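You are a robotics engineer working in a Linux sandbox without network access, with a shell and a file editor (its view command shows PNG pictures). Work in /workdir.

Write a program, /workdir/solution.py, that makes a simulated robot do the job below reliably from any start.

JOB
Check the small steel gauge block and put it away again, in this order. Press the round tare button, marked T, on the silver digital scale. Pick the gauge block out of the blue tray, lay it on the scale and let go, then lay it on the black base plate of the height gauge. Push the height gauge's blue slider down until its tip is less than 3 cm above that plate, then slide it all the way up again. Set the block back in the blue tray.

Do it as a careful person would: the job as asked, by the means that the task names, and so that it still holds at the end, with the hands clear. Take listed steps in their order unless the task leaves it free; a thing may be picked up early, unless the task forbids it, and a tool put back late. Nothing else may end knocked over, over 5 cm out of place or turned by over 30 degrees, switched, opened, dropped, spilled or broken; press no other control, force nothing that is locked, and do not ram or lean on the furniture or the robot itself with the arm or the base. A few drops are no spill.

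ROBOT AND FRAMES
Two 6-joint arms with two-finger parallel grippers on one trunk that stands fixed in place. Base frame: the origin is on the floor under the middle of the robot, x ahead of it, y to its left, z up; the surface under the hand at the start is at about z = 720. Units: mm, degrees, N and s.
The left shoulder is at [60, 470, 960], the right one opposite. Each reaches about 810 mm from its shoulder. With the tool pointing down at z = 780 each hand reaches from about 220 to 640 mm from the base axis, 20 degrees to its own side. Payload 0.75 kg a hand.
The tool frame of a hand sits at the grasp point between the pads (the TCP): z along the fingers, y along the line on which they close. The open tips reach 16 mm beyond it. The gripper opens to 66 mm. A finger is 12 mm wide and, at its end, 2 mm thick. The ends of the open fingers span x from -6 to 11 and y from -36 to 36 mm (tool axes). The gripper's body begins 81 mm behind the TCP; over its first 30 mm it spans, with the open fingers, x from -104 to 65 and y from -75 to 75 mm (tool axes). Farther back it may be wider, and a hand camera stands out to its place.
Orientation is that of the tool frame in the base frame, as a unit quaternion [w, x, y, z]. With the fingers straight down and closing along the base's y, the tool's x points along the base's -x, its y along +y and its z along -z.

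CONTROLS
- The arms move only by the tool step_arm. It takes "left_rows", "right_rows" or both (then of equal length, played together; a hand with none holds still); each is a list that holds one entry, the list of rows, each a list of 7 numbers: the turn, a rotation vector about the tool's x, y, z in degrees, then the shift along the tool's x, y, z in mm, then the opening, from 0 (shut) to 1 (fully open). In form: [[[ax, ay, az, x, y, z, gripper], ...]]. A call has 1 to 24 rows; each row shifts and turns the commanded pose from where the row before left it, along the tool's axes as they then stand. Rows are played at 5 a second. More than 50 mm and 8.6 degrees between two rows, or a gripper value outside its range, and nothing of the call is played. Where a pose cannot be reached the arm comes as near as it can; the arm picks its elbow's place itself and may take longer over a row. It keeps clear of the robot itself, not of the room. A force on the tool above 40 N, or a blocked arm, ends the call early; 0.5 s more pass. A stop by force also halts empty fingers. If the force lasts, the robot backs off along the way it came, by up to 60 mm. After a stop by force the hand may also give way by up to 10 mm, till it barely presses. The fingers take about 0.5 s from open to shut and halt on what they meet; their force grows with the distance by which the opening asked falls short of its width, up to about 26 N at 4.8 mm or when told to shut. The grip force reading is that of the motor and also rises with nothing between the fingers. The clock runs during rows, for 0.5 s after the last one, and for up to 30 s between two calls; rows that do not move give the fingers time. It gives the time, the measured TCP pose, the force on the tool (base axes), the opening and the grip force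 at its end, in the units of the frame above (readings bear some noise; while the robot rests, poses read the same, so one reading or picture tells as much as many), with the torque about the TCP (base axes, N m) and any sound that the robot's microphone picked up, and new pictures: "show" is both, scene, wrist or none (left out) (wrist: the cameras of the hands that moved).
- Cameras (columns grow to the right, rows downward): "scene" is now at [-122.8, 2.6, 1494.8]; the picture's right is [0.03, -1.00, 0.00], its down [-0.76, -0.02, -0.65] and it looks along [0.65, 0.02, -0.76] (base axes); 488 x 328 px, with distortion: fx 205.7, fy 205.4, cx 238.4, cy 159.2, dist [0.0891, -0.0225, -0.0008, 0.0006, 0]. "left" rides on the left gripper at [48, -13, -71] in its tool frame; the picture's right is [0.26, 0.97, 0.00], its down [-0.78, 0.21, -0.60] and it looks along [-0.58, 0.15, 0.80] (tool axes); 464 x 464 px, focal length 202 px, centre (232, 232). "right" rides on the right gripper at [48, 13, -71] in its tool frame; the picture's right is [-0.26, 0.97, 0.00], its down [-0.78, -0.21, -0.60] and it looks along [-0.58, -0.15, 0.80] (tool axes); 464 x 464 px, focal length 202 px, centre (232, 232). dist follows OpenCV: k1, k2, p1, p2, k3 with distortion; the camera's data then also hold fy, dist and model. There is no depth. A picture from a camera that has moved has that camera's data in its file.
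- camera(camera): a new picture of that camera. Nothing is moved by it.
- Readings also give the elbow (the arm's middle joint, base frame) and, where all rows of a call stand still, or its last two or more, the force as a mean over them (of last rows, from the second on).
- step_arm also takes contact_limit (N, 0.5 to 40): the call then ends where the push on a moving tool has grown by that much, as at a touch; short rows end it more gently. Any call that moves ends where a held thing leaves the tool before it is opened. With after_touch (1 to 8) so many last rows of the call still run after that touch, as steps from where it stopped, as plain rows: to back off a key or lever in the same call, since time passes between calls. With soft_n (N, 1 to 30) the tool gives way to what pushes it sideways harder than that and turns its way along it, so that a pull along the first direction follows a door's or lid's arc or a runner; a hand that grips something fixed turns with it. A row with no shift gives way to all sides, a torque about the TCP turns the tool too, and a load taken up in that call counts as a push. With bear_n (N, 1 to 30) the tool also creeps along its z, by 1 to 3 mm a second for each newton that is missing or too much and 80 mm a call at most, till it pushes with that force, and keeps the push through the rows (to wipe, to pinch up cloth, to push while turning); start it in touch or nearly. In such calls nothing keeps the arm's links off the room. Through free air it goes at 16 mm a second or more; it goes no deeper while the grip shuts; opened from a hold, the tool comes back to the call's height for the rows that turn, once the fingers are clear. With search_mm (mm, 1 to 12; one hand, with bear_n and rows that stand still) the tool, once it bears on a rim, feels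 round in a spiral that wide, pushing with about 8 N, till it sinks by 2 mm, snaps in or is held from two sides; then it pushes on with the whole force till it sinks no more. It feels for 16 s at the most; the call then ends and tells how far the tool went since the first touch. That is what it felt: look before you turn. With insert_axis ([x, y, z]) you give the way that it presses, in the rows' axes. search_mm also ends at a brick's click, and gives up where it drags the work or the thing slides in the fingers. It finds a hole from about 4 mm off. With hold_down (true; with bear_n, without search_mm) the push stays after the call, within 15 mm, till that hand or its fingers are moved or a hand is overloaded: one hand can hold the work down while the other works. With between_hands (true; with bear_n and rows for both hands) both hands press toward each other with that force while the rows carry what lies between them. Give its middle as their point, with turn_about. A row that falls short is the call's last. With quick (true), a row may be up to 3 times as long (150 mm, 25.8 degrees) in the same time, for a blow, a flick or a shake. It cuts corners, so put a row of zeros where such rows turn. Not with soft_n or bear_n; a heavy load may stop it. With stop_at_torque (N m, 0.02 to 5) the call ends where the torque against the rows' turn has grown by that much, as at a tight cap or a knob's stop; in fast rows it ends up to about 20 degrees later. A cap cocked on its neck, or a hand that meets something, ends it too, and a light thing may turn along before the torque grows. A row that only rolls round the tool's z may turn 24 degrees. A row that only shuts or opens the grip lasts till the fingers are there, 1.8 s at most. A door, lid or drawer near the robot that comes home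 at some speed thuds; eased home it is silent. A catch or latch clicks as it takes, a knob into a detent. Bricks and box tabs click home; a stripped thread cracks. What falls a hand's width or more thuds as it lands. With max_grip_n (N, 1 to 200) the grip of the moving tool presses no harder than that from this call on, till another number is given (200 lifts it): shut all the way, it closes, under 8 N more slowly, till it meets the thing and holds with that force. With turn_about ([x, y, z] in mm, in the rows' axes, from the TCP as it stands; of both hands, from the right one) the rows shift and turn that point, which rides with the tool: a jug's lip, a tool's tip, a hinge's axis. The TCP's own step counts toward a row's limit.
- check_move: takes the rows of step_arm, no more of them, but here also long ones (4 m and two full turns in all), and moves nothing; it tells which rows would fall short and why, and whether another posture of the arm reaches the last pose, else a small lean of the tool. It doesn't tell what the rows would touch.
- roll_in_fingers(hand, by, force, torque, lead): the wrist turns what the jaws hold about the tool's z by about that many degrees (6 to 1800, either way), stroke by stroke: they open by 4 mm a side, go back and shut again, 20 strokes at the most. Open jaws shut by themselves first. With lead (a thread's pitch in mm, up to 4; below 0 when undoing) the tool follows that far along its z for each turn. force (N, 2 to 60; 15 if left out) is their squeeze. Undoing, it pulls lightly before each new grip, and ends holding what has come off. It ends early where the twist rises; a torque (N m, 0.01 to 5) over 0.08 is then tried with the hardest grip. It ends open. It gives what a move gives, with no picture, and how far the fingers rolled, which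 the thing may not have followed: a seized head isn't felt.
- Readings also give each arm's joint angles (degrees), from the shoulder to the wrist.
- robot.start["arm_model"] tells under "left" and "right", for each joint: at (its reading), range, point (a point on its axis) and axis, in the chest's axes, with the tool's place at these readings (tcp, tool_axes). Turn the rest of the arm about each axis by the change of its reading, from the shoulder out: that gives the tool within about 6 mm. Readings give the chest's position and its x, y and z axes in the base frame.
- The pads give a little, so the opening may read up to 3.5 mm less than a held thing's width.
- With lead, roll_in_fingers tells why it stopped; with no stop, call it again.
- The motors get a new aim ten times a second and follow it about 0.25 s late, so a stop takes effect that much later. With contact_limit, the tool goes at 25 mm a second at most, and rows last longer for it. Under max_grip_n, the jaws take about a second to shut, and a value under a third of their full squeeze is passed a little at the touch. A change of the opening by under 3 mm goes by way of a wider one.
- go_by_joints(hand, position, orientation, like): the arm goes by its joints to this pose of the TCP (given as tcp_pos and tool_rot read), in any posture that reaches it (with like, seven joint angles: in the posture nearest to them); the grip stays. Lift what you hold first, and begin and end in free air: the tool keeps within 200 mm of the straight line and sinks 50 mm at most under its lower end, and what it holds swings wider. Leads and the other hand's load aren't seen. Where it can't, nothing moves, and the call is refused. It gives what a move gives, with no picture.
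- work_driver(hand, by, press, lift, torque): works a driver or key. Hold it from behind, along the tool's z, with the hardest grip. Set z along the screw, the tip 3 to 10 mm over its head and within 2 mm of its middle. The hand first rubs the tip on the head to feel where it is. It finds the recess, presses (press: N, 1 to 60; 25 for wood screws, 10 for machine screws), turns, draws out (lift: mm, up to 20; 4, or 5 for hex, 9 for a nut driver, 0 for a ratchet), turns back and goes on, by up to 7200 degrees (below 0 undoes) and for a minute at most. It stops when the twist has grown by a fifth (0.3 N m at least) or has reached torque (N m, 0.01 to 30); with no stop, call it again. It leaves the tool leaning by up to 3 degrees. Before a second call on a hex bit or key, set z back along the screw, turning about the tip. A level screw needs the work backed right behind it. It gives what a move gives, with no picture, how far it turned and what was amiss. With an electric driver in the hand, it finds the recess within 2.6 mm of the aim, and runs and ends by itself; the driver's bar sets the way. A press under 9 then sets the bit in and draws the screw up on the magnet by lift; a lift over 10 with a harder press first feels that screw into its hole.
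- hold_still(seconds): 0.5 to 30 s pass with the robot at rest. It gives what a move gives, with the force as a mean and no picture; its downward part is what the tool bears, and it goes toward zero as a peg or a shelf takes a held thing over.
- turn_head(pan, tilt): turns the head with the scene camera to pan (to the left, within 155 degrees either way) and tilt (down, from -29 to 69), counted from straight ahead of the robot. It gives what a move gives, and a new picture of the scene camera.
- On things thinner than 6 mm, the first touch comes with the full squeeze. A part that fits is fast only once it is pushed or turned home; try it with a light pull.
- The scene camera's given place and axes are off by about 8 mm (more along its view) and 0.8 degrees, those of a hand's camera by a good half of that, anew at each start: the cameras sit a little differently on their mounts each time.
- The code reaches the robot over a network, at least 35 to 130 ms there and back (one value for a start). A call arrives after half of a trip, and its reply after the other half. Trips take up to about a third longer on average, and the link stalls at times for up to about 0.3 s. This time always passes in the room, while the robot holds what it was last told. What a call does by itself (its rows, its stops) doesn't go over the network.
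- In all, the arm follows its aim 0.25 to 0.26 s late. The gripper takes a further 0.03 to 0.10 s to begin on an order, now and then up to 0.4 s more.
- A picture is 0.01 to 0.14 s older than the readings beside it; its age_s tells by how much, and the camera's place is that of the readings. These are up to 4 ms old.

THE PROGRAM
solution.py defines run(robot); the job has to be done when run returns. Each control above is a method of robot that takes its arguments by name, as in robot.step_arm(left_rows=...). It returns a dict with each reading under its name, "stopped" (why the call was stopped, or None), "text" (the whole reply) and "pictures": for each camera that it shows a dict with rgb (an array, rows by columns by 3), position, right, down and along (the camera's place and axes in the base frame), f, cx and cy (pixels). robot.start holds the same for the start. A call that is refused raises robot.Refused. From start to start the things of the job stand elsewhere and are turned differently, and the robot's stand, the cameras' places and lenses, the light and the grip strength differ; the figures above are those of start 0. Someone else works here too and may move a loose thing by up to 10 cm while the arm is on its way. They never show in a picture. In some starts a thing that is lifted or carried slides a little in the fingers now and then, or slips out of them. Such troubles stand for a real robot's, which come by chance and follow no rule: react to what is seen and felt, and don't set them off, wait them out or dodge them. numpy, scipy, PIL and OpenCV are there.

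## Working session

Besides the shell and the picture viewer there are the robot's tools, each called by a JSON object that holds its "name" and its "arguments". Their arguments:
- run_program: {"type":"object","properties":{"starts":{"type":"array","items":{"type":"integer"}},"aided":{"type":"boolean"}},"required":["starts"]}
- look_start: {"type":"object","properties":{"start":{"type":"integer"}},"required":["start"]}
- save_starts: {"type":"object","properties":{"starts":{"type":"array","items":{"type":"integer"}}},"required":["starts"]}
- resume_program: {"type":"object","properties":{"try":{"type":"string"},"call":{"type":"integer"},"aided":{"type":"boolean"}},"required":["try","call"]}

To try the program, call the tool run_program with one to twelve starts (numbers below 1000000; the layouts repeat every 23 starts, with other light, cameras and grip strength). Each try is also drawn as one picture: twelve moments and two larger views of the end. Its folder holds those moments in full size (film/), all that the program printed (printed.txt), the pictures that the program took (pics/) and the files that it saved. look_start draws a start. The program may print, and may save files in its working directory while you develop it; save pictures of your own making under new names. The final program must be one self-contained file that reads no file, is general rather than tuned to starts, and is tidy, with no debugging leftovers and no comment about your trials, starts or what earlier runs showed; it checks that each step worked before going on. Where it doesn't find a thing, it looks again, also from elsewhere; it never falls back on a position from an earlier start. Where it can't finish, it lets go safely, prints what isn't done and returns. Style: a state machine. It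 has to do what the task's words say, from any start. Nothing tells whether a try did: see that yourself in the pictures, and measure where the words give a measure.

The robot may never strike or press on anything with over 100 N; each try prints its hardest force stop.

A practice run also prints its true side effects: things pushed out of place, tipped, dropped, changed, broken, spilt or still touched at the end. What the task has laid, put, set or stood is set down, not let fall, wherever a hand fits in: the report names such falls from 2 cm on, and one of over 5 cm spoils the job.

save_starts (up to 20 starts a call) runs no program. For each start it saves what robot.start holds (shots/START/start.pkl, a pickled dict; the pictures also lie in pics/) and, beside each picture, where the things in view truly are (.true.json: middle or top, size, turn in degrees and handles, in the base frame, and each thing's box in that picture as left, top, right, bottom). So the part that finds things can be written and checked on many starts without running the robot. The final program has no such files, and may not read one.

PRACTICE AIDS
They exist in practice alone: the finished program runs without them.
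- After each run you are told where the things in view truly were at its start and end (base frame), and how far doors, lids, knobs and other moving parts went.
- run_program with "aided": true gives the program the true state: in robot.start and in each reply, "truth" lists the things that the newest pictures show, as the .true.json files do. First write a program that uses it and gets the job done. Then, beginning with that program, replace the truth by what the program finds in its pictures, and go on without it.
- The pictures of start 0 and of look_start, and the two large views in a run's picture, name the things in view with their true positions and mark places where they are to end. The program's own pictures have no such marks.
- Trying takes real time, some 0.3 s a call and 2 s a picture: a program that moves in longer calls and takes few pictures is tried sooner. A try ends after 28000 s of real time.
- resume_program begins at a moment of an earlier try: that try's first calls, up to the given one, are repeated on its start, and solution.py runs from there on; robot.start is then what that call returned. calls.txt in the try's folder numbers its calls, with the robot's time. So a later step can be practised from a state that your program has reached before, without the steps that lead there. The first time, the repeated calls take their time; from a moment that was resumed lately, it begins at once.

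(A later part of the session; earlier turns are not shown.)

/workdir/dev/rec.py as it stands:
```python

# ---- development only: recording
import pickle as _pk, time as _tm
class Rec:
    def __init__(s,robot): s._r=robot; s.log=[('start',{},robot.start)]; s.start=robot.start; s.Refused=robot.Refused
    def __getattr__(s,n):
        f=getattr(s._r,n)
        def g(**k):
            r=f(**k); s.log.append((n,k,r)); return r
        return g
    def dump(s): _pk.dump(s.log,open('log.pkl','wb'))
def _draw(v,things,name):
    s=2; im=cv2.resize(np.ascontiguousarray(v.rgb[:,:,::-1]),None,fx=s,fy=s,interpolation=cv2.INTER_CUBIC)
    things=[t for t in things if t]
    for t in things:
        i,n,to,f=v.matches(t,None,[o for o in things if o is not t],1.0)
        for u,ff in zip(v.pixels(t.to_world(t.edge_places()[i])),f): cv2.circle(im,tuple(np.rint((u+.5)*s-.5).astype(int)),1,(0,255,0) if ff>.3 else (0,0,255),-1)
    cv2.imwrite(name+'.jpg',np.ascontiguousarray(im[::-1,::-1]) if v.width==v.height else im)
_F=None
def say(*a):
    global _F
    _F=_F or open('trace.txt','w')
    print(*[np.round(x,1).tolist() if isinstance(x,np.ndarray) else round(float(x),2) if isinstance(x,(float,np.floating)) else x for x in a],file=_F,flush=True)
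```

{"name": "run_program", "arguments": {"starts": [49,47,60,61,62,63,64,65,66,67,68,69]}}

```text
start 49: the program ran to its end; ended at 359 s after 169 calls; force stops 0; side effects: none; picture: runs/022_start49/film.png
truly, at the start (base frame, mm): digital scale tare button middle [384.0, -40.0, 739.0], slid to -0.0 (shut 0.0, open 2.0); gauge block middle [350.0, 195.0, 728.0], turned -90.0 degrees; digital scale pan top [488.0, 15.0, 738.0], turned -90.0 degrees; height gauge plate top [518.0, 295.0, 760.0], turned -90.0 degrees; gauge slider middle [605.0, 292.0, 908.0], slid to 1.5 (shut 0.0, open 90.0); parts tray top [350.0, 195.0, 724.0], turned 0.0 degrees; digital scale middle [470.0, 15.0, 729.0], turned -90.0 degrees; parts tray middle [350.0, 195.0, 737.0], turned 0.0 degrees
truly, at the end (base frame, mm): digital scale tare button middle [384.0, -40.0, 739.0], slid to -0.0 (shut 0.0, open 2.0); gauge block middle [352.0, 193.0, 728.0], turned -91.0 degrees; digital scale pan top [488.0, 15.0, 738.0], turned -90.0 degrees; height gauge plate top [518.0, 295.0, 760.0], turned -90.0 degrees; gauge slider middle [605.0, 292.0, 908.0], slid to 1.7 (shut 0.0, open 90.0); parts tray top [350.0, 195.0, 724.0], turned 0.0 degrees
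truly, parts that move: digital scale tare button slides from 0 (shut) to 2 (open) mm: -0 at the start, -0 to -0 on the way, -0 at the end; gauge slider slides from 0 (shut) to 90 (open) mm: 1.5 at the start, 1.5 to 1.7 on the way, 1.7 at the end
Could not lay the block down: the block slipped out of the fingers.
Could not lay the block down: the block slipped out of the fingers.
Could not lay the block down: the block slipped out of the fingers.
The job is done.

start 47: the program ran to its end; ended at 456 s after 219 calls; force stops 0; side effects: none; picture: runs/022_start47/film.png
truly, at the start (base frame, mm): digital scale tare button middle [334.0, -150.0, 739.0], slid to -0.0 (shut 0.0, open 2.0); gauge block middle [300.0, 85.0, 728.0], turned -90.0 degrees; digital scale pan top [438.0, -95.0, 738.0], turned -90.0 degrees; height gauge plate top [468.0, 185.0, 760.0], turned -90.0 degrees; gauge slider middle [555.0, 182.0, 908.0], slid to 1.5 (shut 0.0, open 90.0); parts tray top [300.0, 85.0, 724.0], turned 0.0 degrees; parts tray middle [300.0, 85.0, 737.0], turned 0.0 degrees; digital scale middle [420.0, -95.0, 729.0], turned -90.0 degrees; height gauge middle [495.0, 185.0, 858.0], turned -90.0 degrees
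truly, at the end (base frame, mm): digital scale tare button middle [334.0, -150.0, 739.0], slid to -0.0 (shut 0.0, open 2.0); gauge block middle [299.0, 84.0, 728.0], turned 90.0 degrees; digital scale pan top [438.0, -95.0, 738.0], turned -90.0 degrees; height gauge plate top [468.0, 185.0, 760.0], turned -90.0 degrees; gauge slider middle [555.0, 182.0, 908.0], slid to 1.7 (shut 0.0, open 90.0); parts tray top [299.0, 85.0, 724.0], turned 0.0 degrees; wiping cloth middle [505.0, 580.0, 730.0], turned -87.0 degrees
truly, parts that move: digital scale tare button slides from 0 (shut) to 2 (open) mm: -0 at the start, -0 to -0 on the way, -0 at the end; gauge slider slides from 0 (shut) to 90 (open) mm: 1.5 at the start, 1.5 to 1.7 on the way, 1.7 at the end
Could not lay the block down: the block slipped out of the fingers.
Could not lay the block down: the block slipped out of the fingers.
Could not lay the block down: the block slipped out of the fingers.
The job is done.

start 60: the program ran to its end; ended at 482 s after 240 calls; force stops 0; side effects: none; picture: runs/022_start60/film.png
truly, at the start (base frame, mm): digital scale tare button middle [245.0, -156.0, 739.0], slid to -0.0 (shut 0.0, open 2.0); gauge block middle [387.0, 34.0, 728.0], turned -135.0 degrees; digital scale pan top [358.0, -191.0, 738.0], turned -135.0 degrees; height gauge plate top [577.0, -14.0, 760.0], turned -135.0 degrees; gauge slider middle [636.0, -78.0, 908.0], slid to 1.5 (shut 0.0, open 90.0); parts tray top [387.0, 34.0, 724.0], turned -45.0 degrees; parts tray middle [387.0, 34.0, 737.0], turned -45.0 degrees; digital scale middle [345.0, -178.0, 729.0], turned -135.0 degrees
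truly, at the end (base frame, mm): digital scale tare button middle [245.0, -156.0, 739.0], slid to -0.0 (shut 0.0, open 2.0); gauge block middle [377.0, 40.0, 728.0], turned 46.0 degrees; digital scale pan top [358.0, -191.0, 738.0], turned -135.0 degrees; height gauge plate top [577.0, -14.0, 760.0], turned -135.0 degrees; gauge slider middle [636.0, -78.0, 908.0], slid to 1.7 (shut 0.0, open 90.0); parts tray top [381.0, 42.0, 724.0], turned -45.0 degrees; milled part middle [317.0, -546.0, 732.0], turned -139.0 degrees; aluminium blank middle [398.0, -380.0, 732.0], turned -132.0 degrees
truly, parts that move: digital scale tare button slides from 0 (shut) to 2 (open) mm: -0 at the start, -0 to -0 on the way, -0 at the end; gauge slider slides from 0 (shut) to 90 (open) mm: 1.5 at the start, 1.5 to 1.7 on the way, 1.7 at the end
Could not lay the block down: the block slipped out of the fingers.
Could not lay the block down: the block slipped out of the fingers.
Could not lay the block down: the block slipped out of the fingers.
The job is done.

start 61: the program ran to its end; ended at 467 s after 219 calls; force stops 0; side effects: none; picture: runs/022_start61/film.png
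truly, at the start (base frame, mm): digital scale tare button middle [384.0, -34.0, 739.0], slid to -0.0 (shut 0.0, open 2.0); gauge block middle [350.0, 201.0, 728.0], turned -90.0 degrees; digital scale pan top [488.0, 21.0, 738.0], turned -90.0 degrees; height gauge plate top [518.0, 301.0, 760.0], turned -90.0 degrees; gauge slider middle [605.0, 298.0, 908.0], slid to 1.5 (shut 0.0, open 90.0); parts tray top [350.0, 201.0, 724.0], turned 0.0 degrees; parts tray middle [350.0, 201.0, 737.0], turned 0.0 degrees; height gauge middle [545.0, 301.0, 858.0], turned -90.0 degrees; digital scale middle [470.0, 21.0, 729.0], turned -90.0 degrees
truly, at the end (base frame, mm): digital scale tare button middle [383.0, -34.0, 739.0], slid to -0.0 (shut 0.0, open 2.0); gauge block middle [346.0, 198.0, 728.0], turned 85.0 degrees; digital scale pan top [487.0, 21.0, 738.0], turned -90.0 degrees; height gauge plate top [518.0, 301.0, 760.0], turned -90.0 degrees; gauge slider middle [605.0, 298.0, 908.0], slid to 1.7 (shut 0.0, open 90.0); parts tray top [344.0, 198.0, 724.0], turned -4.0 degrees
truly, parts that move: digital scale tare button slides from 0 (shut) to 2 (open) mm: -0 at the start, -0 to -0 on the way, -0 at the end; gauge slider slides from 0 (shut) to 90 (open) mm: 1.5 at the start, 1.5 to 1.7 on the way, 1.7 at the end
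Could not lay the block down: the block slipped out of the fingers.
Could not lay the block down: the block slipped out of the fingers.
Could not lay the block down: the block slipped out of the fingers.
The job is done.

start 62: the program ran to its end; ended at 373 s after 196 calls; force stops 0; side effects: none; picture: runs/022_start62/film.png
truly, at the start (base frame, mm): digital scale tare button middle [250.0, -151.0, 739.0], slid to -0.0 (shut 0.0, open 2.0); gauge block middle [392.0, 39.0, 728.0], turned -135.0 degrees; digital scale pan top [363.0, -186.0, 738.0], turned -135.0 degrees; height gauge plate top [582.0, -9.0, 760.0], turned -135.0 degrees; gauge slider middle [641.0, -73.0, 908.0], slid to 1.5 (shut 0.0, open 90.0); parts tray top [392.0, 39.0, 724.0], turned -45.0 degrees; digital scale middle [350.0, -173.0, 729.0], turned -135.0 degrees; parts tray middle [392.0, 39.0, 737.0], turned -45.0 degrees; aluminium blank middle [403.0, -375.0, 732.0], turned -132.0 degrees; chip brush middle [580.0, -233.0, 728.0], turned -129.0 degrees
truly, at the end (base frame, mm): gauge block middle [421.0, 8.0, 728.0], turned 46.0 degrees; digital scale pan top [363.0, -186.0, 738.0], turned -135.0 degrees; height gauge plate top [582.0, -9.0, 760.0], turned -135.0 degrees; gauge slider middle [641.0, -73.0, 907.0], slid to 1.8 (shut 0.0, open 90.0); parts tray top [389.0, 40.0, 724.0], turned -44.0 degrees; milled part middle [322.0, -541.0, 732.0], turned -139.0 degrees; aluminium blank middle [403.0, -375.0, 732.0], turned -132.0 degrees; milled part middle [664.0, 713.0, 946.0], turned -135.0 degrees
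truly, parts that move: digital scale tare button slides from 0 (shut) to 2 (open) mm: -0 at the start, -0 to -0 on the way, -0 at the end; gauge slider slides from 0 (shut) to 90 (open) mm: 1.5 at the start, 1.5 to 1.8 on the way, 1.8 at the end
Could not lay the block down: the block slipped out of the fingers.
Could not lay the block down: the block slipped out of the fingers.
Could not lay the block down: the block slipped out of the fingers.
The job is done.

start 63: the program ran to its end; ended at 478 s after 231 calls; force stops 0; side effects: none; picture: runs/022_start63/film.png
truly, at the start (base frame, mm): digital scale tare button middle [334.0, -166.0, 739.0], slid to -0.0 (shut 0.0, open 2.0); gauge block middle [300.0, 69.0, 728.0], turned -90.0 degrees; digital scale pan top [438.0, -111.0, 738.0], turned -90.0 degrees; height gauge plate top [468.0, 169.0, 760.0], turned -90.0 degrees; gauge slider middle [555.0, 166.0, 908.0], slid to 1.5 (shut 0.0, open 90.0); parts tray top [300.0, 69.0, 724.0], turned 0.0 degrees; parts tray middle [300.0, 69.0, 737.0], turned 0.0 degrees; digital scale middle [420.0, -111.0, 729.0], turned -90.0 degrees; height gauge middle [495.0, 169.0, 858.0], turned -90.0 degrees
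truly, at the end (base frame, mm): digital scale tare button middle [334.0, -166.0, 739.0], slid to -0.0 (shut 0.0, open 2.0); gauge block middle [292.0, 67.0, 728.0], turned -88.0 degrees; digital scale pan top [438.0, -111.0, 738.0], turned -90.0 degrees; height gauge plate top [468.0, 168.0, 760.0], turned -90.0 degrees; gauge slider middle [556.0, 165.0, 908.0], slid to 1.8 (shut 0.0, open 90.0); parts tray top [291.0, 67.0, 724.0], turned 4.0 degrees; wiping cloth middle [505.0, 580.0, 730.0], turned -87.0 degrees
truly, parts that move: digital scale tare button slides from 0 (shut) to 2 (open) mm: -0 at the start, -0 to -0 on the way, -0 at the end; gauge slider slides from 0 (shut) to 90 (open) mm: 1.5 at the start, 1.5 to 1.8 on the way, 1.8 at the end
Could not lay the block down: the block slipped out of the fingers.
Could not pick up the block: the block has moved.
Could not lay the block down: the block slipped out of the fingers.
Could not lay the block down: the block slipped out of the fingers.
The job is done.

start 64: the program ran to its end; ended at 504 s after 186 calls; force stops 0; side effects: none; picture: runs/022_start64/film.png
truly, at the start (base frame, mm): digital scale tare button middle [384.0, -141.0, 739.0], slid to -0.0 (shut 0.0, open 2.0); gauge block middle [350.0, 94.0, 728.0], turned -90.0 degrees; digital scale pan top [488.0, -86.0, 738.0], turned -90.0 degrees; height gauge plate top [518.0, 194.0, 760.0], turned -90.0 degrees; gauge slider middle [605.0, 191.0, 908.0], slid to 1.5 (shut 0.0, open 90.0); parts tray top [350.0, 94.0, 724.0], turned 0.0 degrees; height gauge middle [545.0, 194.0, 858.0], turned -90.0 degrees; parts tray middle [350.0, 94.0, 737.0], turned 0.0 degrees; digital scale middle [470.0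, -86.0, 729.0], turned -90.0 degrees
truly, at the end (base frame, mm): digital scale tare button middle [384.0, -141.0, 739.0], slid to -0.0 (shut 0.0, open 2.0); gauge block middle [344.0, 157.0, 737.0], turned 12.0 degrees; digital scale pan top [488.0, -86.0, 738.0], turned -90.0 degrees; height gauge plate top [518.0, 194.0, 760.0], turned -90.0 degrees; gauge slider middle [605.0, 191.0, 908.0], slid to 1.6 (shut 0.0, open 90.0); parts tray top [349.0, 91.0, 724.0], turned -1.0 degrees; parts tray middle [349.0, 91.0, 737.0], turned -1.0 degrees; height gauge middle [545.0, 194.0, 858.0], turned -90.0 degrees; digital scale middle [470.0, -86.0, 729.0], turned -90.0 degrees; wiping cloth middle [555.0, 530.0, 730.0], turned -87.0 degrees; chip brush middle [675.0, 34.0, 728.0], turned -84.0 degrees
truly, parts that move: digital scale tare button slides from 0 (shut) to 2 (open) mm: -0 at the start, -0 to -0 on the way, -0 at the end; gauge slider slides from 0 (shut) to 90 (open) mm: 1.5 at the start, 1.5 to 1.6 on the way, 1.6 at the end
Could not lay the block down: the block slipped out of the fingers.
Could not lay the block down: the block slipped out of the fingers.
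Could not lay the block down: the block slipped out of the fingers.
Could not pick up the block: the scale was not where it had been.
Could not pick up the block: the block did not show.
Could not drag the block to where it can be picked up: there is no clear way for the left hand.
Could not drag the block to where it can be picked up: there is no clear way for the left hand.
Could not drag the block to where it can be picked up: there is no clear way for the left hand.
Could not drag the block to where it can be picked up: there is no clear way for the left hand.
Could not drag the block to where it can be picked up: there is no clear way for the left hand.
Could not drag the block to where it can be picked up: there is no clear way for the left hand.
Could not drag the block to where it can be picked up: there is no clear way for the left hand.
Not done: tray; clear.

start 65: the program ran to its end; ended at 365 s after 179 calls; force stops 0; side effects: none; picture: runs/022_start65/film.png
truly, at the start (base frame, mm): digital scale tare button middle [384.0, 35.0, 739.0], slid to -0.0 (shut 0.0, open 2.0); gauge block middle [350.0, 270.0, 728.0], turned -90.0 degrees; digital scale pan top [488.0, 90.0, 738.0], turned -90.0 degrees; height gauge plate top [518.0, 370.0, 760.0], turned -90.0 degrees; gauge slider middle [605.0, 367.0, 908.0], slid to 1.5 (shut 0.0, open 90.0); parts tray top [350.0, 270.0, 724.0], turned 0.0 degrees; height gauge middle [545.0, 370.0, 858.0], turned -90.0 degrees; parts tray middle [350.0, 270.0, 737.0], turned 0.0 degrees; wiping cloth middle [555.0, 580.0, 730.0], turned -87.0 degrees
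truly, at the end (base frame, mm): gauge block middle [378.0, 272.0, 741.0], turned 1.0 degrees; digital scale pan top [488.0, 90.0, 738.0], turned -90.0 degrees; height gauge plate top [518.0, 370.0, 760.0], turned -90.0 degrees; gauge slider middle [605.0, 367.0, 908.0], slid to 1.6 (shut 0.0, open 90.0); parts tray top [350.0, 270.0, 724.0], turned 0.0 degrees; parts tray middle [350.0, 270.0, 737.0], turned 0.0 degrees; height gauge middle [545.0, 370.0, 858.0], turned -90.0 degrees
truly, parts that move: digital scale tare button slides from 0 (shut) to 2 (open) mm: -0 at the start, -0 to -0 on the way, -0 at the end; gauge slider slides from 0 (shut) to 90 (open) mm: 1.5 at the start, 1.5 to 1.6 on the way, 1.6 at the end
Could not lay the block down: the block slipped out of the fingers.
Could not lay the block down: the block slipped out of the fingers.
Could not lay the block down: the gauge was not where it had been.
Could not lay the block down: the block slipped out of the fingers.
The job is done.

start 66: the program ran to its end; ended at 439 s after 213 calls; force stops 0; side effects: none; picture: runs/022_start66/film.png
truly, at the start (base frame, mm): digital scale tare button middle [324.0, -35.0, 739.0], slid to -0.0 (shut 0.0, open 2.0); gauge block middle [290.0, 200.0, 728.0], turned -90.0 degrees; digital scale pan top [428.0, 20.0, 738.0], turned -90.0 degrees; height gauge plate top [458.0, 300.0, 760.0], turned -90.0 degrees; gauge slider middle [545.0, 297.0, 908.0], slid to 1.5 (shut 0.0, open 90.0); parts tray top [290.0, 200.0, 724.0], turned 0.0 degrees; parts tray middle [290.0, 200.0, 737.0], turned 0.0 degrees; height gauge middle [485.0, 300.0, 858.0], turned -90.0 degrees; digital scale middle [410.0, 20.0, 729.0],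 turned -90.0 degrees; milled part middle [650.0, -260.0, 732.0], turned -94.0 degrees
truly, at the end (base frame, mm): gauge block middle [299.0, 209.0, 728.0], turned 93.0 degrees; digital scale pan top [428.0, 20.0, 738.0], turned -90.0 degrees; height gauge plate top [458.0, 300.0, 760.0], turned -90.0 degrees; gauge slider middle [545.0, 297.0, 908.0], slid to 1.6 (shut 0.0, open 90.0); parts tray top [288.0, 203.0, 724.0], turned 2.0 degrees; height gauge middle [485.0, 300.0, 858.0], turned -90.0 degrees
truly, parts that move: digital scale tare button slides from 0 (shut) to 2 (open) mm: -0 at the start, -0 to -0 on the way, -0 at the end; gauge slider slides from 0 (shut) to 90 (open) mm: 1.5 at the start, 1.5 to 1.6 on the way, 1.6 at the end
Could not lay the block down: the block slipped out of the fingers.
Could not lay the block down: the block slipped out of the fingers.
Could not lay the block down: the block slipped out of the fingers.
The job is done.

start 67: the program ran to its end; ended at 481 s after 233 calls; force stops 0; side effects: none; picture: runs/022_start67/film.png
truly, at the start (base frame, mm): digital scale tare button middle [375.0, -35.0, 739.0], slid to -0.0 (shut 0.0, open 2.0); gauge block middle [341.0, 200.0, 728.0], turned -90.0 degrees; digital scale pan top [479.0, 20.0, 738.0], turned -90.0 degrees; height gauge plate top [509.0, 300.0, 760.0], turned -90.0 degrees; gauge slider middle [596.0, 297.0, 908.0], slid to 1.5 (shut 0.0, open 90.0); parts tray top [341.0, 200.0, 724.0], turned 0.0 degrees; digital scale middle [461.0, 20.0, 729.0], turned -90.0 degrees; parts tray middle [341.0, 200.0, 737.0], turned 0.0 degrees; height gauge middle [536.0, 300.0, 858.0], turned -90.0 degrees
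truly, at the end (base frame, mm): digital scale tare button middle [375.0, -35.0, 739.0], slid to -0.0 (shut 0.0, open 2.0); gauge block middle [377.0, 199.0, 728.0], turned -93.0 degrees; digital scale pan top [479.0, 20.0, 738.0], turned -90.0 degrees; height gauge plate top [509.0, 300.0, 760.0], turned -90.0 degrees; gauge slider middle [596.0, 297.0, 908.0], slid to 1.6 (shut 0.0, open 90.0); parts tray top [346.0, 200.0, 724.0], turned -1.0 degrees; wiping cloth middle [505.0, 580.0, 730.0], turned -87.0 degrees
truly, parts that move: digital scale tare button slides from 0 (shut) to 2 (open) mm: -0 at the start, -0 to -0 on the way, -0 at the end; gauge slider slides from 0 (shut) to 90 (open) mm: 1.5 at the start, 1.5 to 1.6 on the way, 1.6 at the end
Could not lay the block down: the block slipped out of the fingers.
Could not pick up the block: the block slipped out of the fingers.
Could not pick up the block: the fingers did not get a proper hold.
Could not lay the block down: the block slipped out of the fingers.
Could not lay the block down: the block slipped out of the fingers.
The job is done.

start 68: the program ran to its end; ended at 450 s after 221 calls; force stops 0; side effects: none; picture: runs/022_start68/film.png
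truly, at the start (base frame, mm): digital scale tare button middle [334.0, -85.0, 739.0], slid to -0.0 (shut 0.0, open 2.0); gauge block middle [300.0, 150.0, 728.0], turned -90.0 degrees; digital scale pan top [438.0, -30.0, 738.0], turned -90.0 degrees; height gauge plate top [468.0, 250.0, 760.0], turned -90.0 degrees; gauge slider middle [555.0, 247.0, 908.0], slid to 1.5 (shut 0.0, open 90.0); parts tray top [300.0, 150.0, 724.0], turned 0.0 degrees; digital scale middle [420.0, -30.0, 729.0], turned -90.0 degrees; parts tray middle [300.0, 150.0, 737.0], turned 0.0 degrees
truly, at the end (base frame, mm): digital scale tare button middle [334.0, -85.0, 739.0], slid to -0.0 (shut 0.0, open 2.0); gauge block middle [300.0, 157.0, 728.0], turned 92.0 degrees; digital scale pan top [438.0, -30.0, 738.0], turned -90.0 degrees; height gauge plate top [468.0, 250.0, 760.0], turned -90.0 degrees; gauge slider middle [555.0, 247.0, 908.0], slid to 1.7 (shut 0.0, open 90.0); parts tray top [299.0, 157.0, 724.0], turned 3.0 degrees
truly, parts that move: digital scale tare button slides from 0 (shut) to 2 (open) mm: -0 at the start, -0 to -0 on the way, -0 at the end; gauge slider slides from 0 (shut) to 90 (open) mm: 1.5 at the start, 1.5 to 1.7 on the way, 1.7 at the end
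Could not lay the block down: the block slipped out of the fingers.
Could not pick up the block: the block was not where it had been.
Could not lay the block down: the block slipped out of the fingers.
Could not lay the block down: the block slipped out of the fingers.
The job is done.

start 69: the program ran to its end; ended at 388 s after 198 calls; force stops 0; side effects: none; picture: runs/022_start69/film.png
truly, at the start (base frame, mm): digital scale tare button middle [432.0, -85.0, 739.0], slid to -0.0 (shut 0.0, open 2.0); gauge block middle [398.0, 150.0, 728.0], turned -90.0 degrees; digital scale pan top [536.0, -30.0, 738.0], turned -90.0 degrees; height gauge plate top [566.0, 250.0, 760.0], turned -90.0 degrees; gauge slider middle [653.0, 247.0, 908.0], slid to 1.5 (shut 0.0, open 90.0); parts tray top [398.0, 150.0, 724.0], turned 0.0 degrees; parts tray middle [398.0, 150.0, 737.0], turned 0.0 degrees; digital scale middle [518.0, -30.0, 729.0], turned -90.0 degrees; height gauge middle [593.0, 250.0, 858.0], turned -90.0 degrees
truly, at the end (base frame, mm): digital scale tare button middle [432.0, -85.0, 739.0], slid to -0.0 (shut 0.0, open 2.0); gauge block middle [394.0, 148.0, 728.0], turned 89.0 degrees; digital scale pan top [536.0, -30.0, 738.0], turned -90.0 degrees; height gauge plate top [566.0, 250.0, 760.0], turned -90.0 degrees; gauge slider middle [653.0, 247.0, 908.0], slid to 1.6 (shut 0.0, open 90.0); parts tray top [398.0, 149.0, 724.0], turned 0.0 degrees
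truly, parts that move: digital scale tare button slides from 0 (shut) to 2 (open) mm: -0 at the start, -0 to -0 on the way, -0 at the end; gauge slider slides from 0 (shut) to 90 (open) mm: 1.5 at the start, 1.5 to 1.6 on the way, 1.6 at the end
Could not lay the block down: the block slipped out of the fingers.
Could not lay the block down: the block slipped out of the fingers.
Could not lay the block down: the block slipped out of the fingers.
Could not lay the block down: the tray has moved.
The job is done.
```

```bash
cd /workdir; ls; wc -l src/*.py; ls runs | tail -30; cat dev/mk.sh
```

```text
dev
pics
runs
shots
solution.py
src
start0
v
   93 src/a_head.py
  167 src/b_models.py
  286 src/d_vision.py
   54 src/e_camera.py
   80 src/f_arm.py
  171 src/g_hand.py
  176 src/h_bench.py
  252 src/i_plan.py
  447 src/j_job.py
 1726 total
020_start50
020_start51
020_start52
020_start53
020_start54
020_start55
020_start56
020_start57
020_start58
020_start59
021_start16
021_start21
021_start47
021_start49
021_start51
021_start52
021_start53
021_start56
022_start47
022_start49
022_start60
022_start61
022_start62
022_start63
022_start64
022_start65
022_start66
022_start67
022_start68
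022_start69
cd /workdir
if [ "$1" = final ]; then cat src/*.py > solution.py; else cat src/*.py dev/rec.py dev/dbg.py > solution.py; fi
python -c "exec(open('solution.py').read())"
```

```bash
cd /workdir; cat src/j_job.py
```

```text
# ---------------------------------------------------------------- the job

class State(enum.Enum):
    FIND = "find the tray, the scale and the height gauge"
    TARE = "press the tare button"
    PICK = "pick up the block"
    DRAG = "drag the block to where it can be picked up"
    LAY = "lay the block down"
    CHECK = "check where the block lies"
    SLIDE_DOWN = "push the slider down"
    SLIDE_UP = "slide the slider up"
    CLEAR = "take the hands away"
    DONE = "done"


# The steps of the job, each with the state that begins it and the thing that the block goes to.
STEPS = [("find the things", State.FIND, None),
         ("press the tare button", State.TARE, None),
         ("lay the block on the scale", State.PICK, "scale"),
         ("lay the block on the base plate", State.PICK, "gauge"),
         ("push the slider down", State.SLIDE_DOWN, None),
         ("slide the slider up", State.SLIDE_UP, None),
         ("set the block back in the tray", State.PICK, "tray"),
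         ("take the hands away", State.CLEAR, None)]
TRIES_A_STEP = 10
HEAD_POSES = [(0, 52), (30, 50), (-30, 50), (0, 40), (55, 55), (-55, 55)]


class Job:
    def __init__(self, robot):
        self.robot = robot
        self.hands = [Hand(robot, side) for side in ("left", "right")]
        self.hand = None
        self.bench = Bench()
        self.step = 0
        self.grip = None
        self.fork = None
        self.first_sight = None
        self.lost_at = None
        self.glances = []

    def run(self):
        actions = {State.FIND: self.find, State.TARE: self.tare, State.PICK: self.pick, State.DRAG: self.drag,
                   State.LAY: self.lay, State.CHECK: self.check, State.SLIDE_DOWN: self.slide_down,
                   State.SLIDE_UP: self.slide_up, State.CLEAR: self.clear}
        state, tries = State.FIND, collections.Counter()
        while state is not State.DONE:
            tries[self.step, state] += 1
            if tries[self.step, state] > TRIES_A_STEP:
                self.give_up()
                return
            try:
                state = actions[state]()
            except (Trouble, self.robot.Refused) as trouble:
                print(f"Could not {state.value}: {trouble}.")
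                state = self.recover()
        print("The job is done.")

    def next_step(self):
        self.step += 1
        return STEPS[self.step][1] if self.step < len(STEPS) else State.DONE

    @property
    def target(self):
        return STEPS[self.step][2]

    # ------------------------------------------------------------ moving and looking

    def park(self, hand):
        hand.travel(Pose((330, hand.arm.shoulder[1], 1120), pointing(0, 0)), self.bench.all())

    def use(self, hand):
        """Make this the working hand, with the other one out of the way."""
        if self.hand not in (None, hand):
            self.park(self.hand)
        self.hand = hand

    def turn_head(self, pan, tilt):
        return head_view(self.robot.turn_head(pan=pan, tilt=tilt)["pictures"]["scene"])

    def look_over(self, names):
        """Find things with the head camera, turning the head until each has been seen well."""
        best = dict.fromkeys(names, 0.0)
        for pan, tilt in HEAD_POSES:
            view = self.turn_head(pan, tilt)
            self.first_sight = self.first_sight or view
            for name in [name for name in names if best[name] < SURE]:
                thing = self.bench.overview(view, name)
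                if thing and thing.score > max(best[name], 0.3):
                    self.bench.update(name, thing)
                    best[name] = thing.score
            if min(best.values()) >= SURE:
                return
        if missing := [name for name in names if not best[name]]:
            raise Trouble(f"the {' and the '.join(missing)} did not show")

    def find_anew(self, name):
        """Doubt where a thing was taken to be, and search the whole bench for it."""
        self.bench.mistakes[name].append(self.bench.things[name].place)
        if self.hand:
            self.park(self.hand)
        self.look_over([name])

    def look_at(self, name, pose, distance=130):
        """Take the working hand to where it sees a working pose, and find the thing if the pose is at it."""
        for farther in (0, 70):
            self.hand.travel(plan_vantage(self.hand, self.bench, pose, distance + farther), self.bench.all())
            if not self.hand.laden and self.hand.opening < FULL_OPENING:
                self.hand.set_opening(FULL_OPENING)
            view = self.hand.view()
            if self.bench.survey(view, name) or self.bench.things[name].distance(pose.place) > 35:
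                self.hand.level = view.level
                return view
        self.find_anew(name)
        raise Trouble(f"the {name} was not where it had been")

    def track(self, name):
        """Find a thing again from close by; tells whether it shows there."""
        view = self.hand.view()
        found = self.bench.track(view, self.bench.things[name], 16)
        if found is None or found.score < SURE:
            return False
        self.bench.update(name, found)
        self.hand.level = view.level
        return True

    def aim_at(self, name, plan):
        """Look from near the pose that plan gives, until that pose holds still; returns the last plan."""
        for _ in range(3):
            try:
                hand, pose, choice = plan()
            except Trouble:
                self.find_anew(name)
                raise
            self.use(hand)
            before = self.bench.things[name]
            self.look_at(name, pose)
            after = self.bench.things[name]
            if norm(after.place - before.place) < 40 and abs(wrap(after.yaw - before.yaw)) < 12:
                break
        return choice

    # ------------------------------------------------------------ the states

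    def find(self):
        for hand in self.hands:
            hand.mount.measure(self.robot.start["pictures"][hand.side], self.robot.start[f"{hand.side}_grip_width"])
            self.park(hand)
            hand.measure_mount()
        self.look_over(MODELS)
        self.hands = rank_hands(self.hands, self.bench)
        return self.next_step()

    def tare(self):
        def plan():
            hand, *style = plan_press(self.hands, self.bench)
            return hand, button_pose(self.bench.things["scale"], *style), style

        def button():
            return button_pose(self.bench.things["scale"], *style)

        style = self.aim_at("scale", plan)
        hand = self.hand
        hand.opening = 0
        for height in (45, 16):
            hand.settle(button().raised(height), 2.5)
            if not self.track("scale"):
                raise Trouble("the scale was not where it had been")
        hand.settle(button().raised(10), 1.5)
        hand.sink(button(), 8, 8, click=True)
        pressed = hand.clicked
        if pressed:
            hand.move([hand.pose.raised(-3.5)])
        hand.settle(hand.pose.raised(60), 10, 15)
        if not pressed:
            raise Trouble("the button did not click")
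        return self.next_step()

    def leads(self):
        """Place, reach and least proof of each look for the block: where it was, what has changed, the things."""
        tops = [self.bench.things[name].to_world(TOPS[name][0]) for name in TOPS]
        last = tops[0] if self.lost_at is None else self.lost_at
        yield last, 180, LIKELY
        self.park(self.hand)
        for place in changed_places(self.first_sight, self.turn_head(*HEAD_POSES[0]), last):
            yield place, 80, FAINT
        for place in [last] + sorted(tops, key=lambda top: norm(top - last)):
            yield place, 180, FAINT

    def glance(self, place):
        """A view of a place from a new side, or None if no hand gets near it."""
        hand, pose = plan_glance(self.hands, self.bench, place, self.glances)
        if hand is None:
            return None
        self.glances.append(pose)
        self.use(hand)
        return self.look_at(self.bench.nearest(place), pose)

    def seek_block(self):
        """Follow the leads until the block shows plainly, or in two looks."""
        bench = self.bench
        for place, reach, least in self.leads():
            view = self.glance(place)
            if view and bench.spot_block(view, place, reach, least):
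                if bench.block.score > PLAIN:
                    return
                view = self.glance(bench.block.place)
                if view and bench.spot_block(view, bench.block.place, 30, LIKELY):
                    return
                bench.forget_block()
        raise Trouble("the block did not show")

    def lose_block(self, why):
        self.lost_at = self.bench.block.place
        self.bench.forget_block()
        return Trouble(why)

    def see_block(self, view, distance):
        """Find the block in the working hand's view; tells whether it lies within that distance of before."""
        before = self.bench.block
        if not self.bench.find_block(view):
            raise self.lose_block("the block was not where it had been")
        self.hand.level, after = view.level, self.bench.block
        return (after.model is before.model and norm(after.place - before.place) < distance
                and abs(wrap(after.yaw - before.yaw, 180)) < 12)

    def close_in(self, pose, heights):
        """Come down over a pose that goes with the block, and look at the block from each of these heights."""
        for height in heights:
            self.hand.settle(pose().raised(height), 2.5)
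            if not self.see_block(self.hand.view(), 16):
                raise Trouble("the block has moved")

    def pick(self):
        bench = self.bench

        def grasp():
            return grip_pose(bench.block.place, heading + wrap(bench.block.yaw - heading, 90), tilt)

        if bench.block is None:
            self.seek_block()
        _, hand, tilt, quarter, opening = Carries(self.hands, bench, self.target).best(bench.block)
        if hand is None:
            return State.DRAG
        heading = bench.block.yaw + 90 * quarter
        self.use(hand)
        if not self.see_block(self.look_at(bench.landmark, grasp()), 20):
            return State.PICK
        hand.opening = opening
        self.close_in(grasp, (48, 16))
        trail = hand.sink(grasp(), -1, 4)
        if trail is not None:
            if hand.pose.place[2] > grasp().place[2] + 4:
                raise Trouble("something holds the fingers up")
            hand.ease(trail)
        hand.set_opening(0)
        thickness = 2 * bench.block.model.half[1 - quarter % 2]
        if not -4.5 < hand.width - thickness < 0.7:
            hand.set_opening(opening)
            raise self.lose_block("the fingers did not get a proper hold")
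        self.grip = Grip(bench.block.model, tilt, quarter, opening, hand.pose.place[2] - grasp().place[2])
        hand.laden, bench.block, self.glances = True, None, []
        hand.settle(hand.pose.raised(max(BENCH + 85 - hand.pose.place[2], 35)), 10, 10, step=15)
        return State.LAY

    def drag(self):
        bench = self.bench
        try:
            hand, heading, tilt, shift = plan_drag(self.hands, bench, self.target)
        except Trouble as trouble:
            raise self.lose_block(trouble) from None

        def touch():
            return drag_pose(bench.block, heading, tilt)

        self.use(hand)
        if not self.see_block(self.look_at(bench.landmark, touch()), 20):
            return State.PICK
        self.close_in(touch, [55])
        hand.set_opening(0)
        hand.settle(touch().raised(30), 2)
        hand.settle(touch().raised(12), 2)
        if hand.sink(touch(), 7, 5) is None or hand.pose.place[2] > touch().place[2] + 6:
            raise Trouble("the fingertip did not come down on the block")
        start = hand.pose
        hand.move(start.line_to(start.shifted(shift * (1 + 5 / norm(shift))), 4))
        bench.block = bench.block.moved(*(hand.pose.place - start.place)[:2])
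        hand.settle(hand.pose.raised(50), 8, 12)
        self.see_block(self.look_at(bench.landmark, touch()), 20)
        return State.PICK

    def lay(self):
        bench, hand, grip, name = self.bench, self.hand, self.grip, self.target

        def plan():
            _, spot, heading = cheapest([plan_lay(hand, bench, name, grip.tilt, grip.quarter, grip.opening)], name)
            return hand, grip_pose(bench.things[name].to_world(spot), heading, grip.tilt), (spot, heading)

        def goal():
            return grip_pose(bench.things[name].to_world(spot), heading, grip.tilt).raised(grip.height)

        spot, heading = self.aim_at(name, plan)
        hand.settle(goal().raised(52), 4)
        if not self.track(name):
            before = goal()
            self.look_at(name, before)
            if norm(goal().place - before.place) > 15:
                raise Trouble(f"the {name} has moved")
            hand.settle(goal().raised(52), 4)
        hand.settle(goal().raised(14), 3)
        trail = hand.sink(goal(), 14, 4)
        if trail is None:
            raise Trouble("the block met nothing to lie on")
        hand.ease(trail)
        self.let_go()
        x, y, z = bench.things[name].to_world(spot)
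        bench.block, bench.support = Thing(grip.model, x, y, heading - 90 * grip.quarter, z), name
        hand.settle(hand.pose.raised(50), 8, 12)
        return State.CHECK

    def let_go(self):
        self.hand.laden = False
        self.hand.set_opening(self.grip.opening)

    def check(self):
        bench = self.bench
        self.see_block(self.look_at(bench.landmark, self.hand.pose.raised(-45)), 20)
        if not bench.lies_on(self.target, bench.block.place, BEDS):
            raise Trouble("the block lies beside its place")
        return self.next_step()

    def fork_at(self, travel):
        return fork_pose(self.bench.things["gauge"], travel, *self.fork)

    def read_slider(self):
        view = self.hand.view()
        travel = self.bench.measure_slider(view)
        if travel is None:
            raise Trouble("the slider did not show")
        self.hand.level = view.level
        return travel

    def fork_slider(self):
        """Put the fingers above and below the slider's tab; returns how far it is down."""
        def plan():
            hand, self.fork = plan_fork(self.hands, self.bench)
            return hand, self.fork_at(self.bench.things["gauge"].travel), None

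        self.aim_at("gauge", plan)
        travel = self.read_slider()
        self.hand.opening = 50
        for distance in (60, 36):
            self.hand.settle(self.fork_at(travel).backed(distance), 2.5, 4)
            travel = self.read_slider()
        self.hand.settle(self.fork_at(travel).backed(12), 2.5, 5, step=8)
        self.hand.settle(self.fork_at(travel), 2.5, 5, step=8)
        return travel

    def stroke(self, path):
        """Move the forked fingers, and reckon how far that takes the slider."""
        gauge, play = self.bench.things["gauge"], fork_play(self.fork.tilt)
        try:
            self.hand.move(path)
        finally:
            middle = self.fork_at(0).place[2] - self.hand.pose.place[2]
            gauge.travel = float(np.clip(np.clip(gauge.travel, middle - play, middle + play), 0, STROKE))

    def leave_slider(self):
        self.hand.set_opening(FULL_OPENING)
        middle, self.fork = self.fork_at(self.bench.things["gauge"].travel), None
        for distance in (7, 15, 24, 36, 60):
            self.hand.move(self.hand.pose.line_to(middle.backed(distance), 8))

    def slide_down(self):
        start = self.fork_slider()
        self.hand.set_opening(FORK_OPENING)
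        end = SLIDE + fork_play(self.fork.tilt)
        for travel in [*stages(start, end, 20), end]:
            self.stroke(self.hand.pose.line_to(self.fork_at(travel), 7))
        self.hand.set_opening(FULL_OPENING)
        height = TIP[2] - self.read_slider() - PLATE_TOP
        if height > 26:
            raise Trouble(f"the tip is still {height:.0f} mm above the plate")
        return self.next_step()

    def slide_up(self):
        start = self.bench.things["gauge"].travel if self.fork else self.fork_slider()
        hand, gauge = self.hand, self.bench.things["gauge"]
        start -= fork_play(self.fork.tilt) - 3
        hand.set_opening(FORK_OPENING)
        for _ in range(3):
            if hand.pose.place[2] < self.fork_at(start).place[2] - 9:
                self.stroke(hand.pose.line_to(self.fork_at(start), 8))
        top = -fork_play(90) - 3
        for travel in [*stages(start, top + 8, 18), top + 3, top, top]:
            tilt = lifting_tilt(hand, gauge, travel, self.fork.bearing, self.fork.roll, hand.joints(hand.pose)[1])
            self.fork = self.fork._replace(tilt=tilt)
            self.stroke(hand.pose.line_to(self.fork_at(travel), 6))
            if gauge.travel < 3 and hand.finger_force > 4.5:
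                break
        for _ in range(3):
            if hand.finger_force > 3.5:
                hand.move([hand.pose.raised(-6)])
        self.leave_slider()
        travel = self.read_slider()
        if travel > 2:
            raise Trouble(f"the slider is still {travel:.0f} mm down")
        return self.next_step()

    def clear(self):
        self.park(self.hand)
        return self.next_step()

    # ------------------------------------------------------------ troubles

    def recover(self):
        """Back the working hand away from what it was at; returns the state to go on in."""
        hand = self.hand
        if hand is not None:
            if hand.laden and hand.width < 5:
                hand.laden, self.lost_at = False, hand.pose.to_world(PAD) * (1, 1, 0) + BENCH * EZ
            with contextlib.suppress(Trouble, self.robot.Refused):
                if self.fork:
                    self.leave_slider()
                elif hand.pose.place[2] < BENCH + 100:
                    hand.settle(hand.pose.raised(BENCH + 100 - hand.pose.place[2]), 10, 12)
            self.fork = None
        return State.LAY if hand is not None and hand.laden else STEPS[self.step][1]

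    def give_up(self):
        """Set down what is held, take the hands away and say what is left undone."""
        self.recover()
        with contextlib.suppress(Trouble, self.robot.Refused):
            if self.hand is not None and self.hand.laden:
                self.hand.sink(self.hand.pose.raised(BENCH + 15 - self.hand.pose.place[2]), 10, 4)
                self.let_go()
                self.recover()
        with contextlib.suppress(Trouble, self.robot.Refused):
            if self.hand is not None:
                self.park(self.hand)
        print("Not done: " + "; ".join(step[0] for step in STEPS[self.step:]) + ".")


def run(robot):
    Job(robot).run()
```

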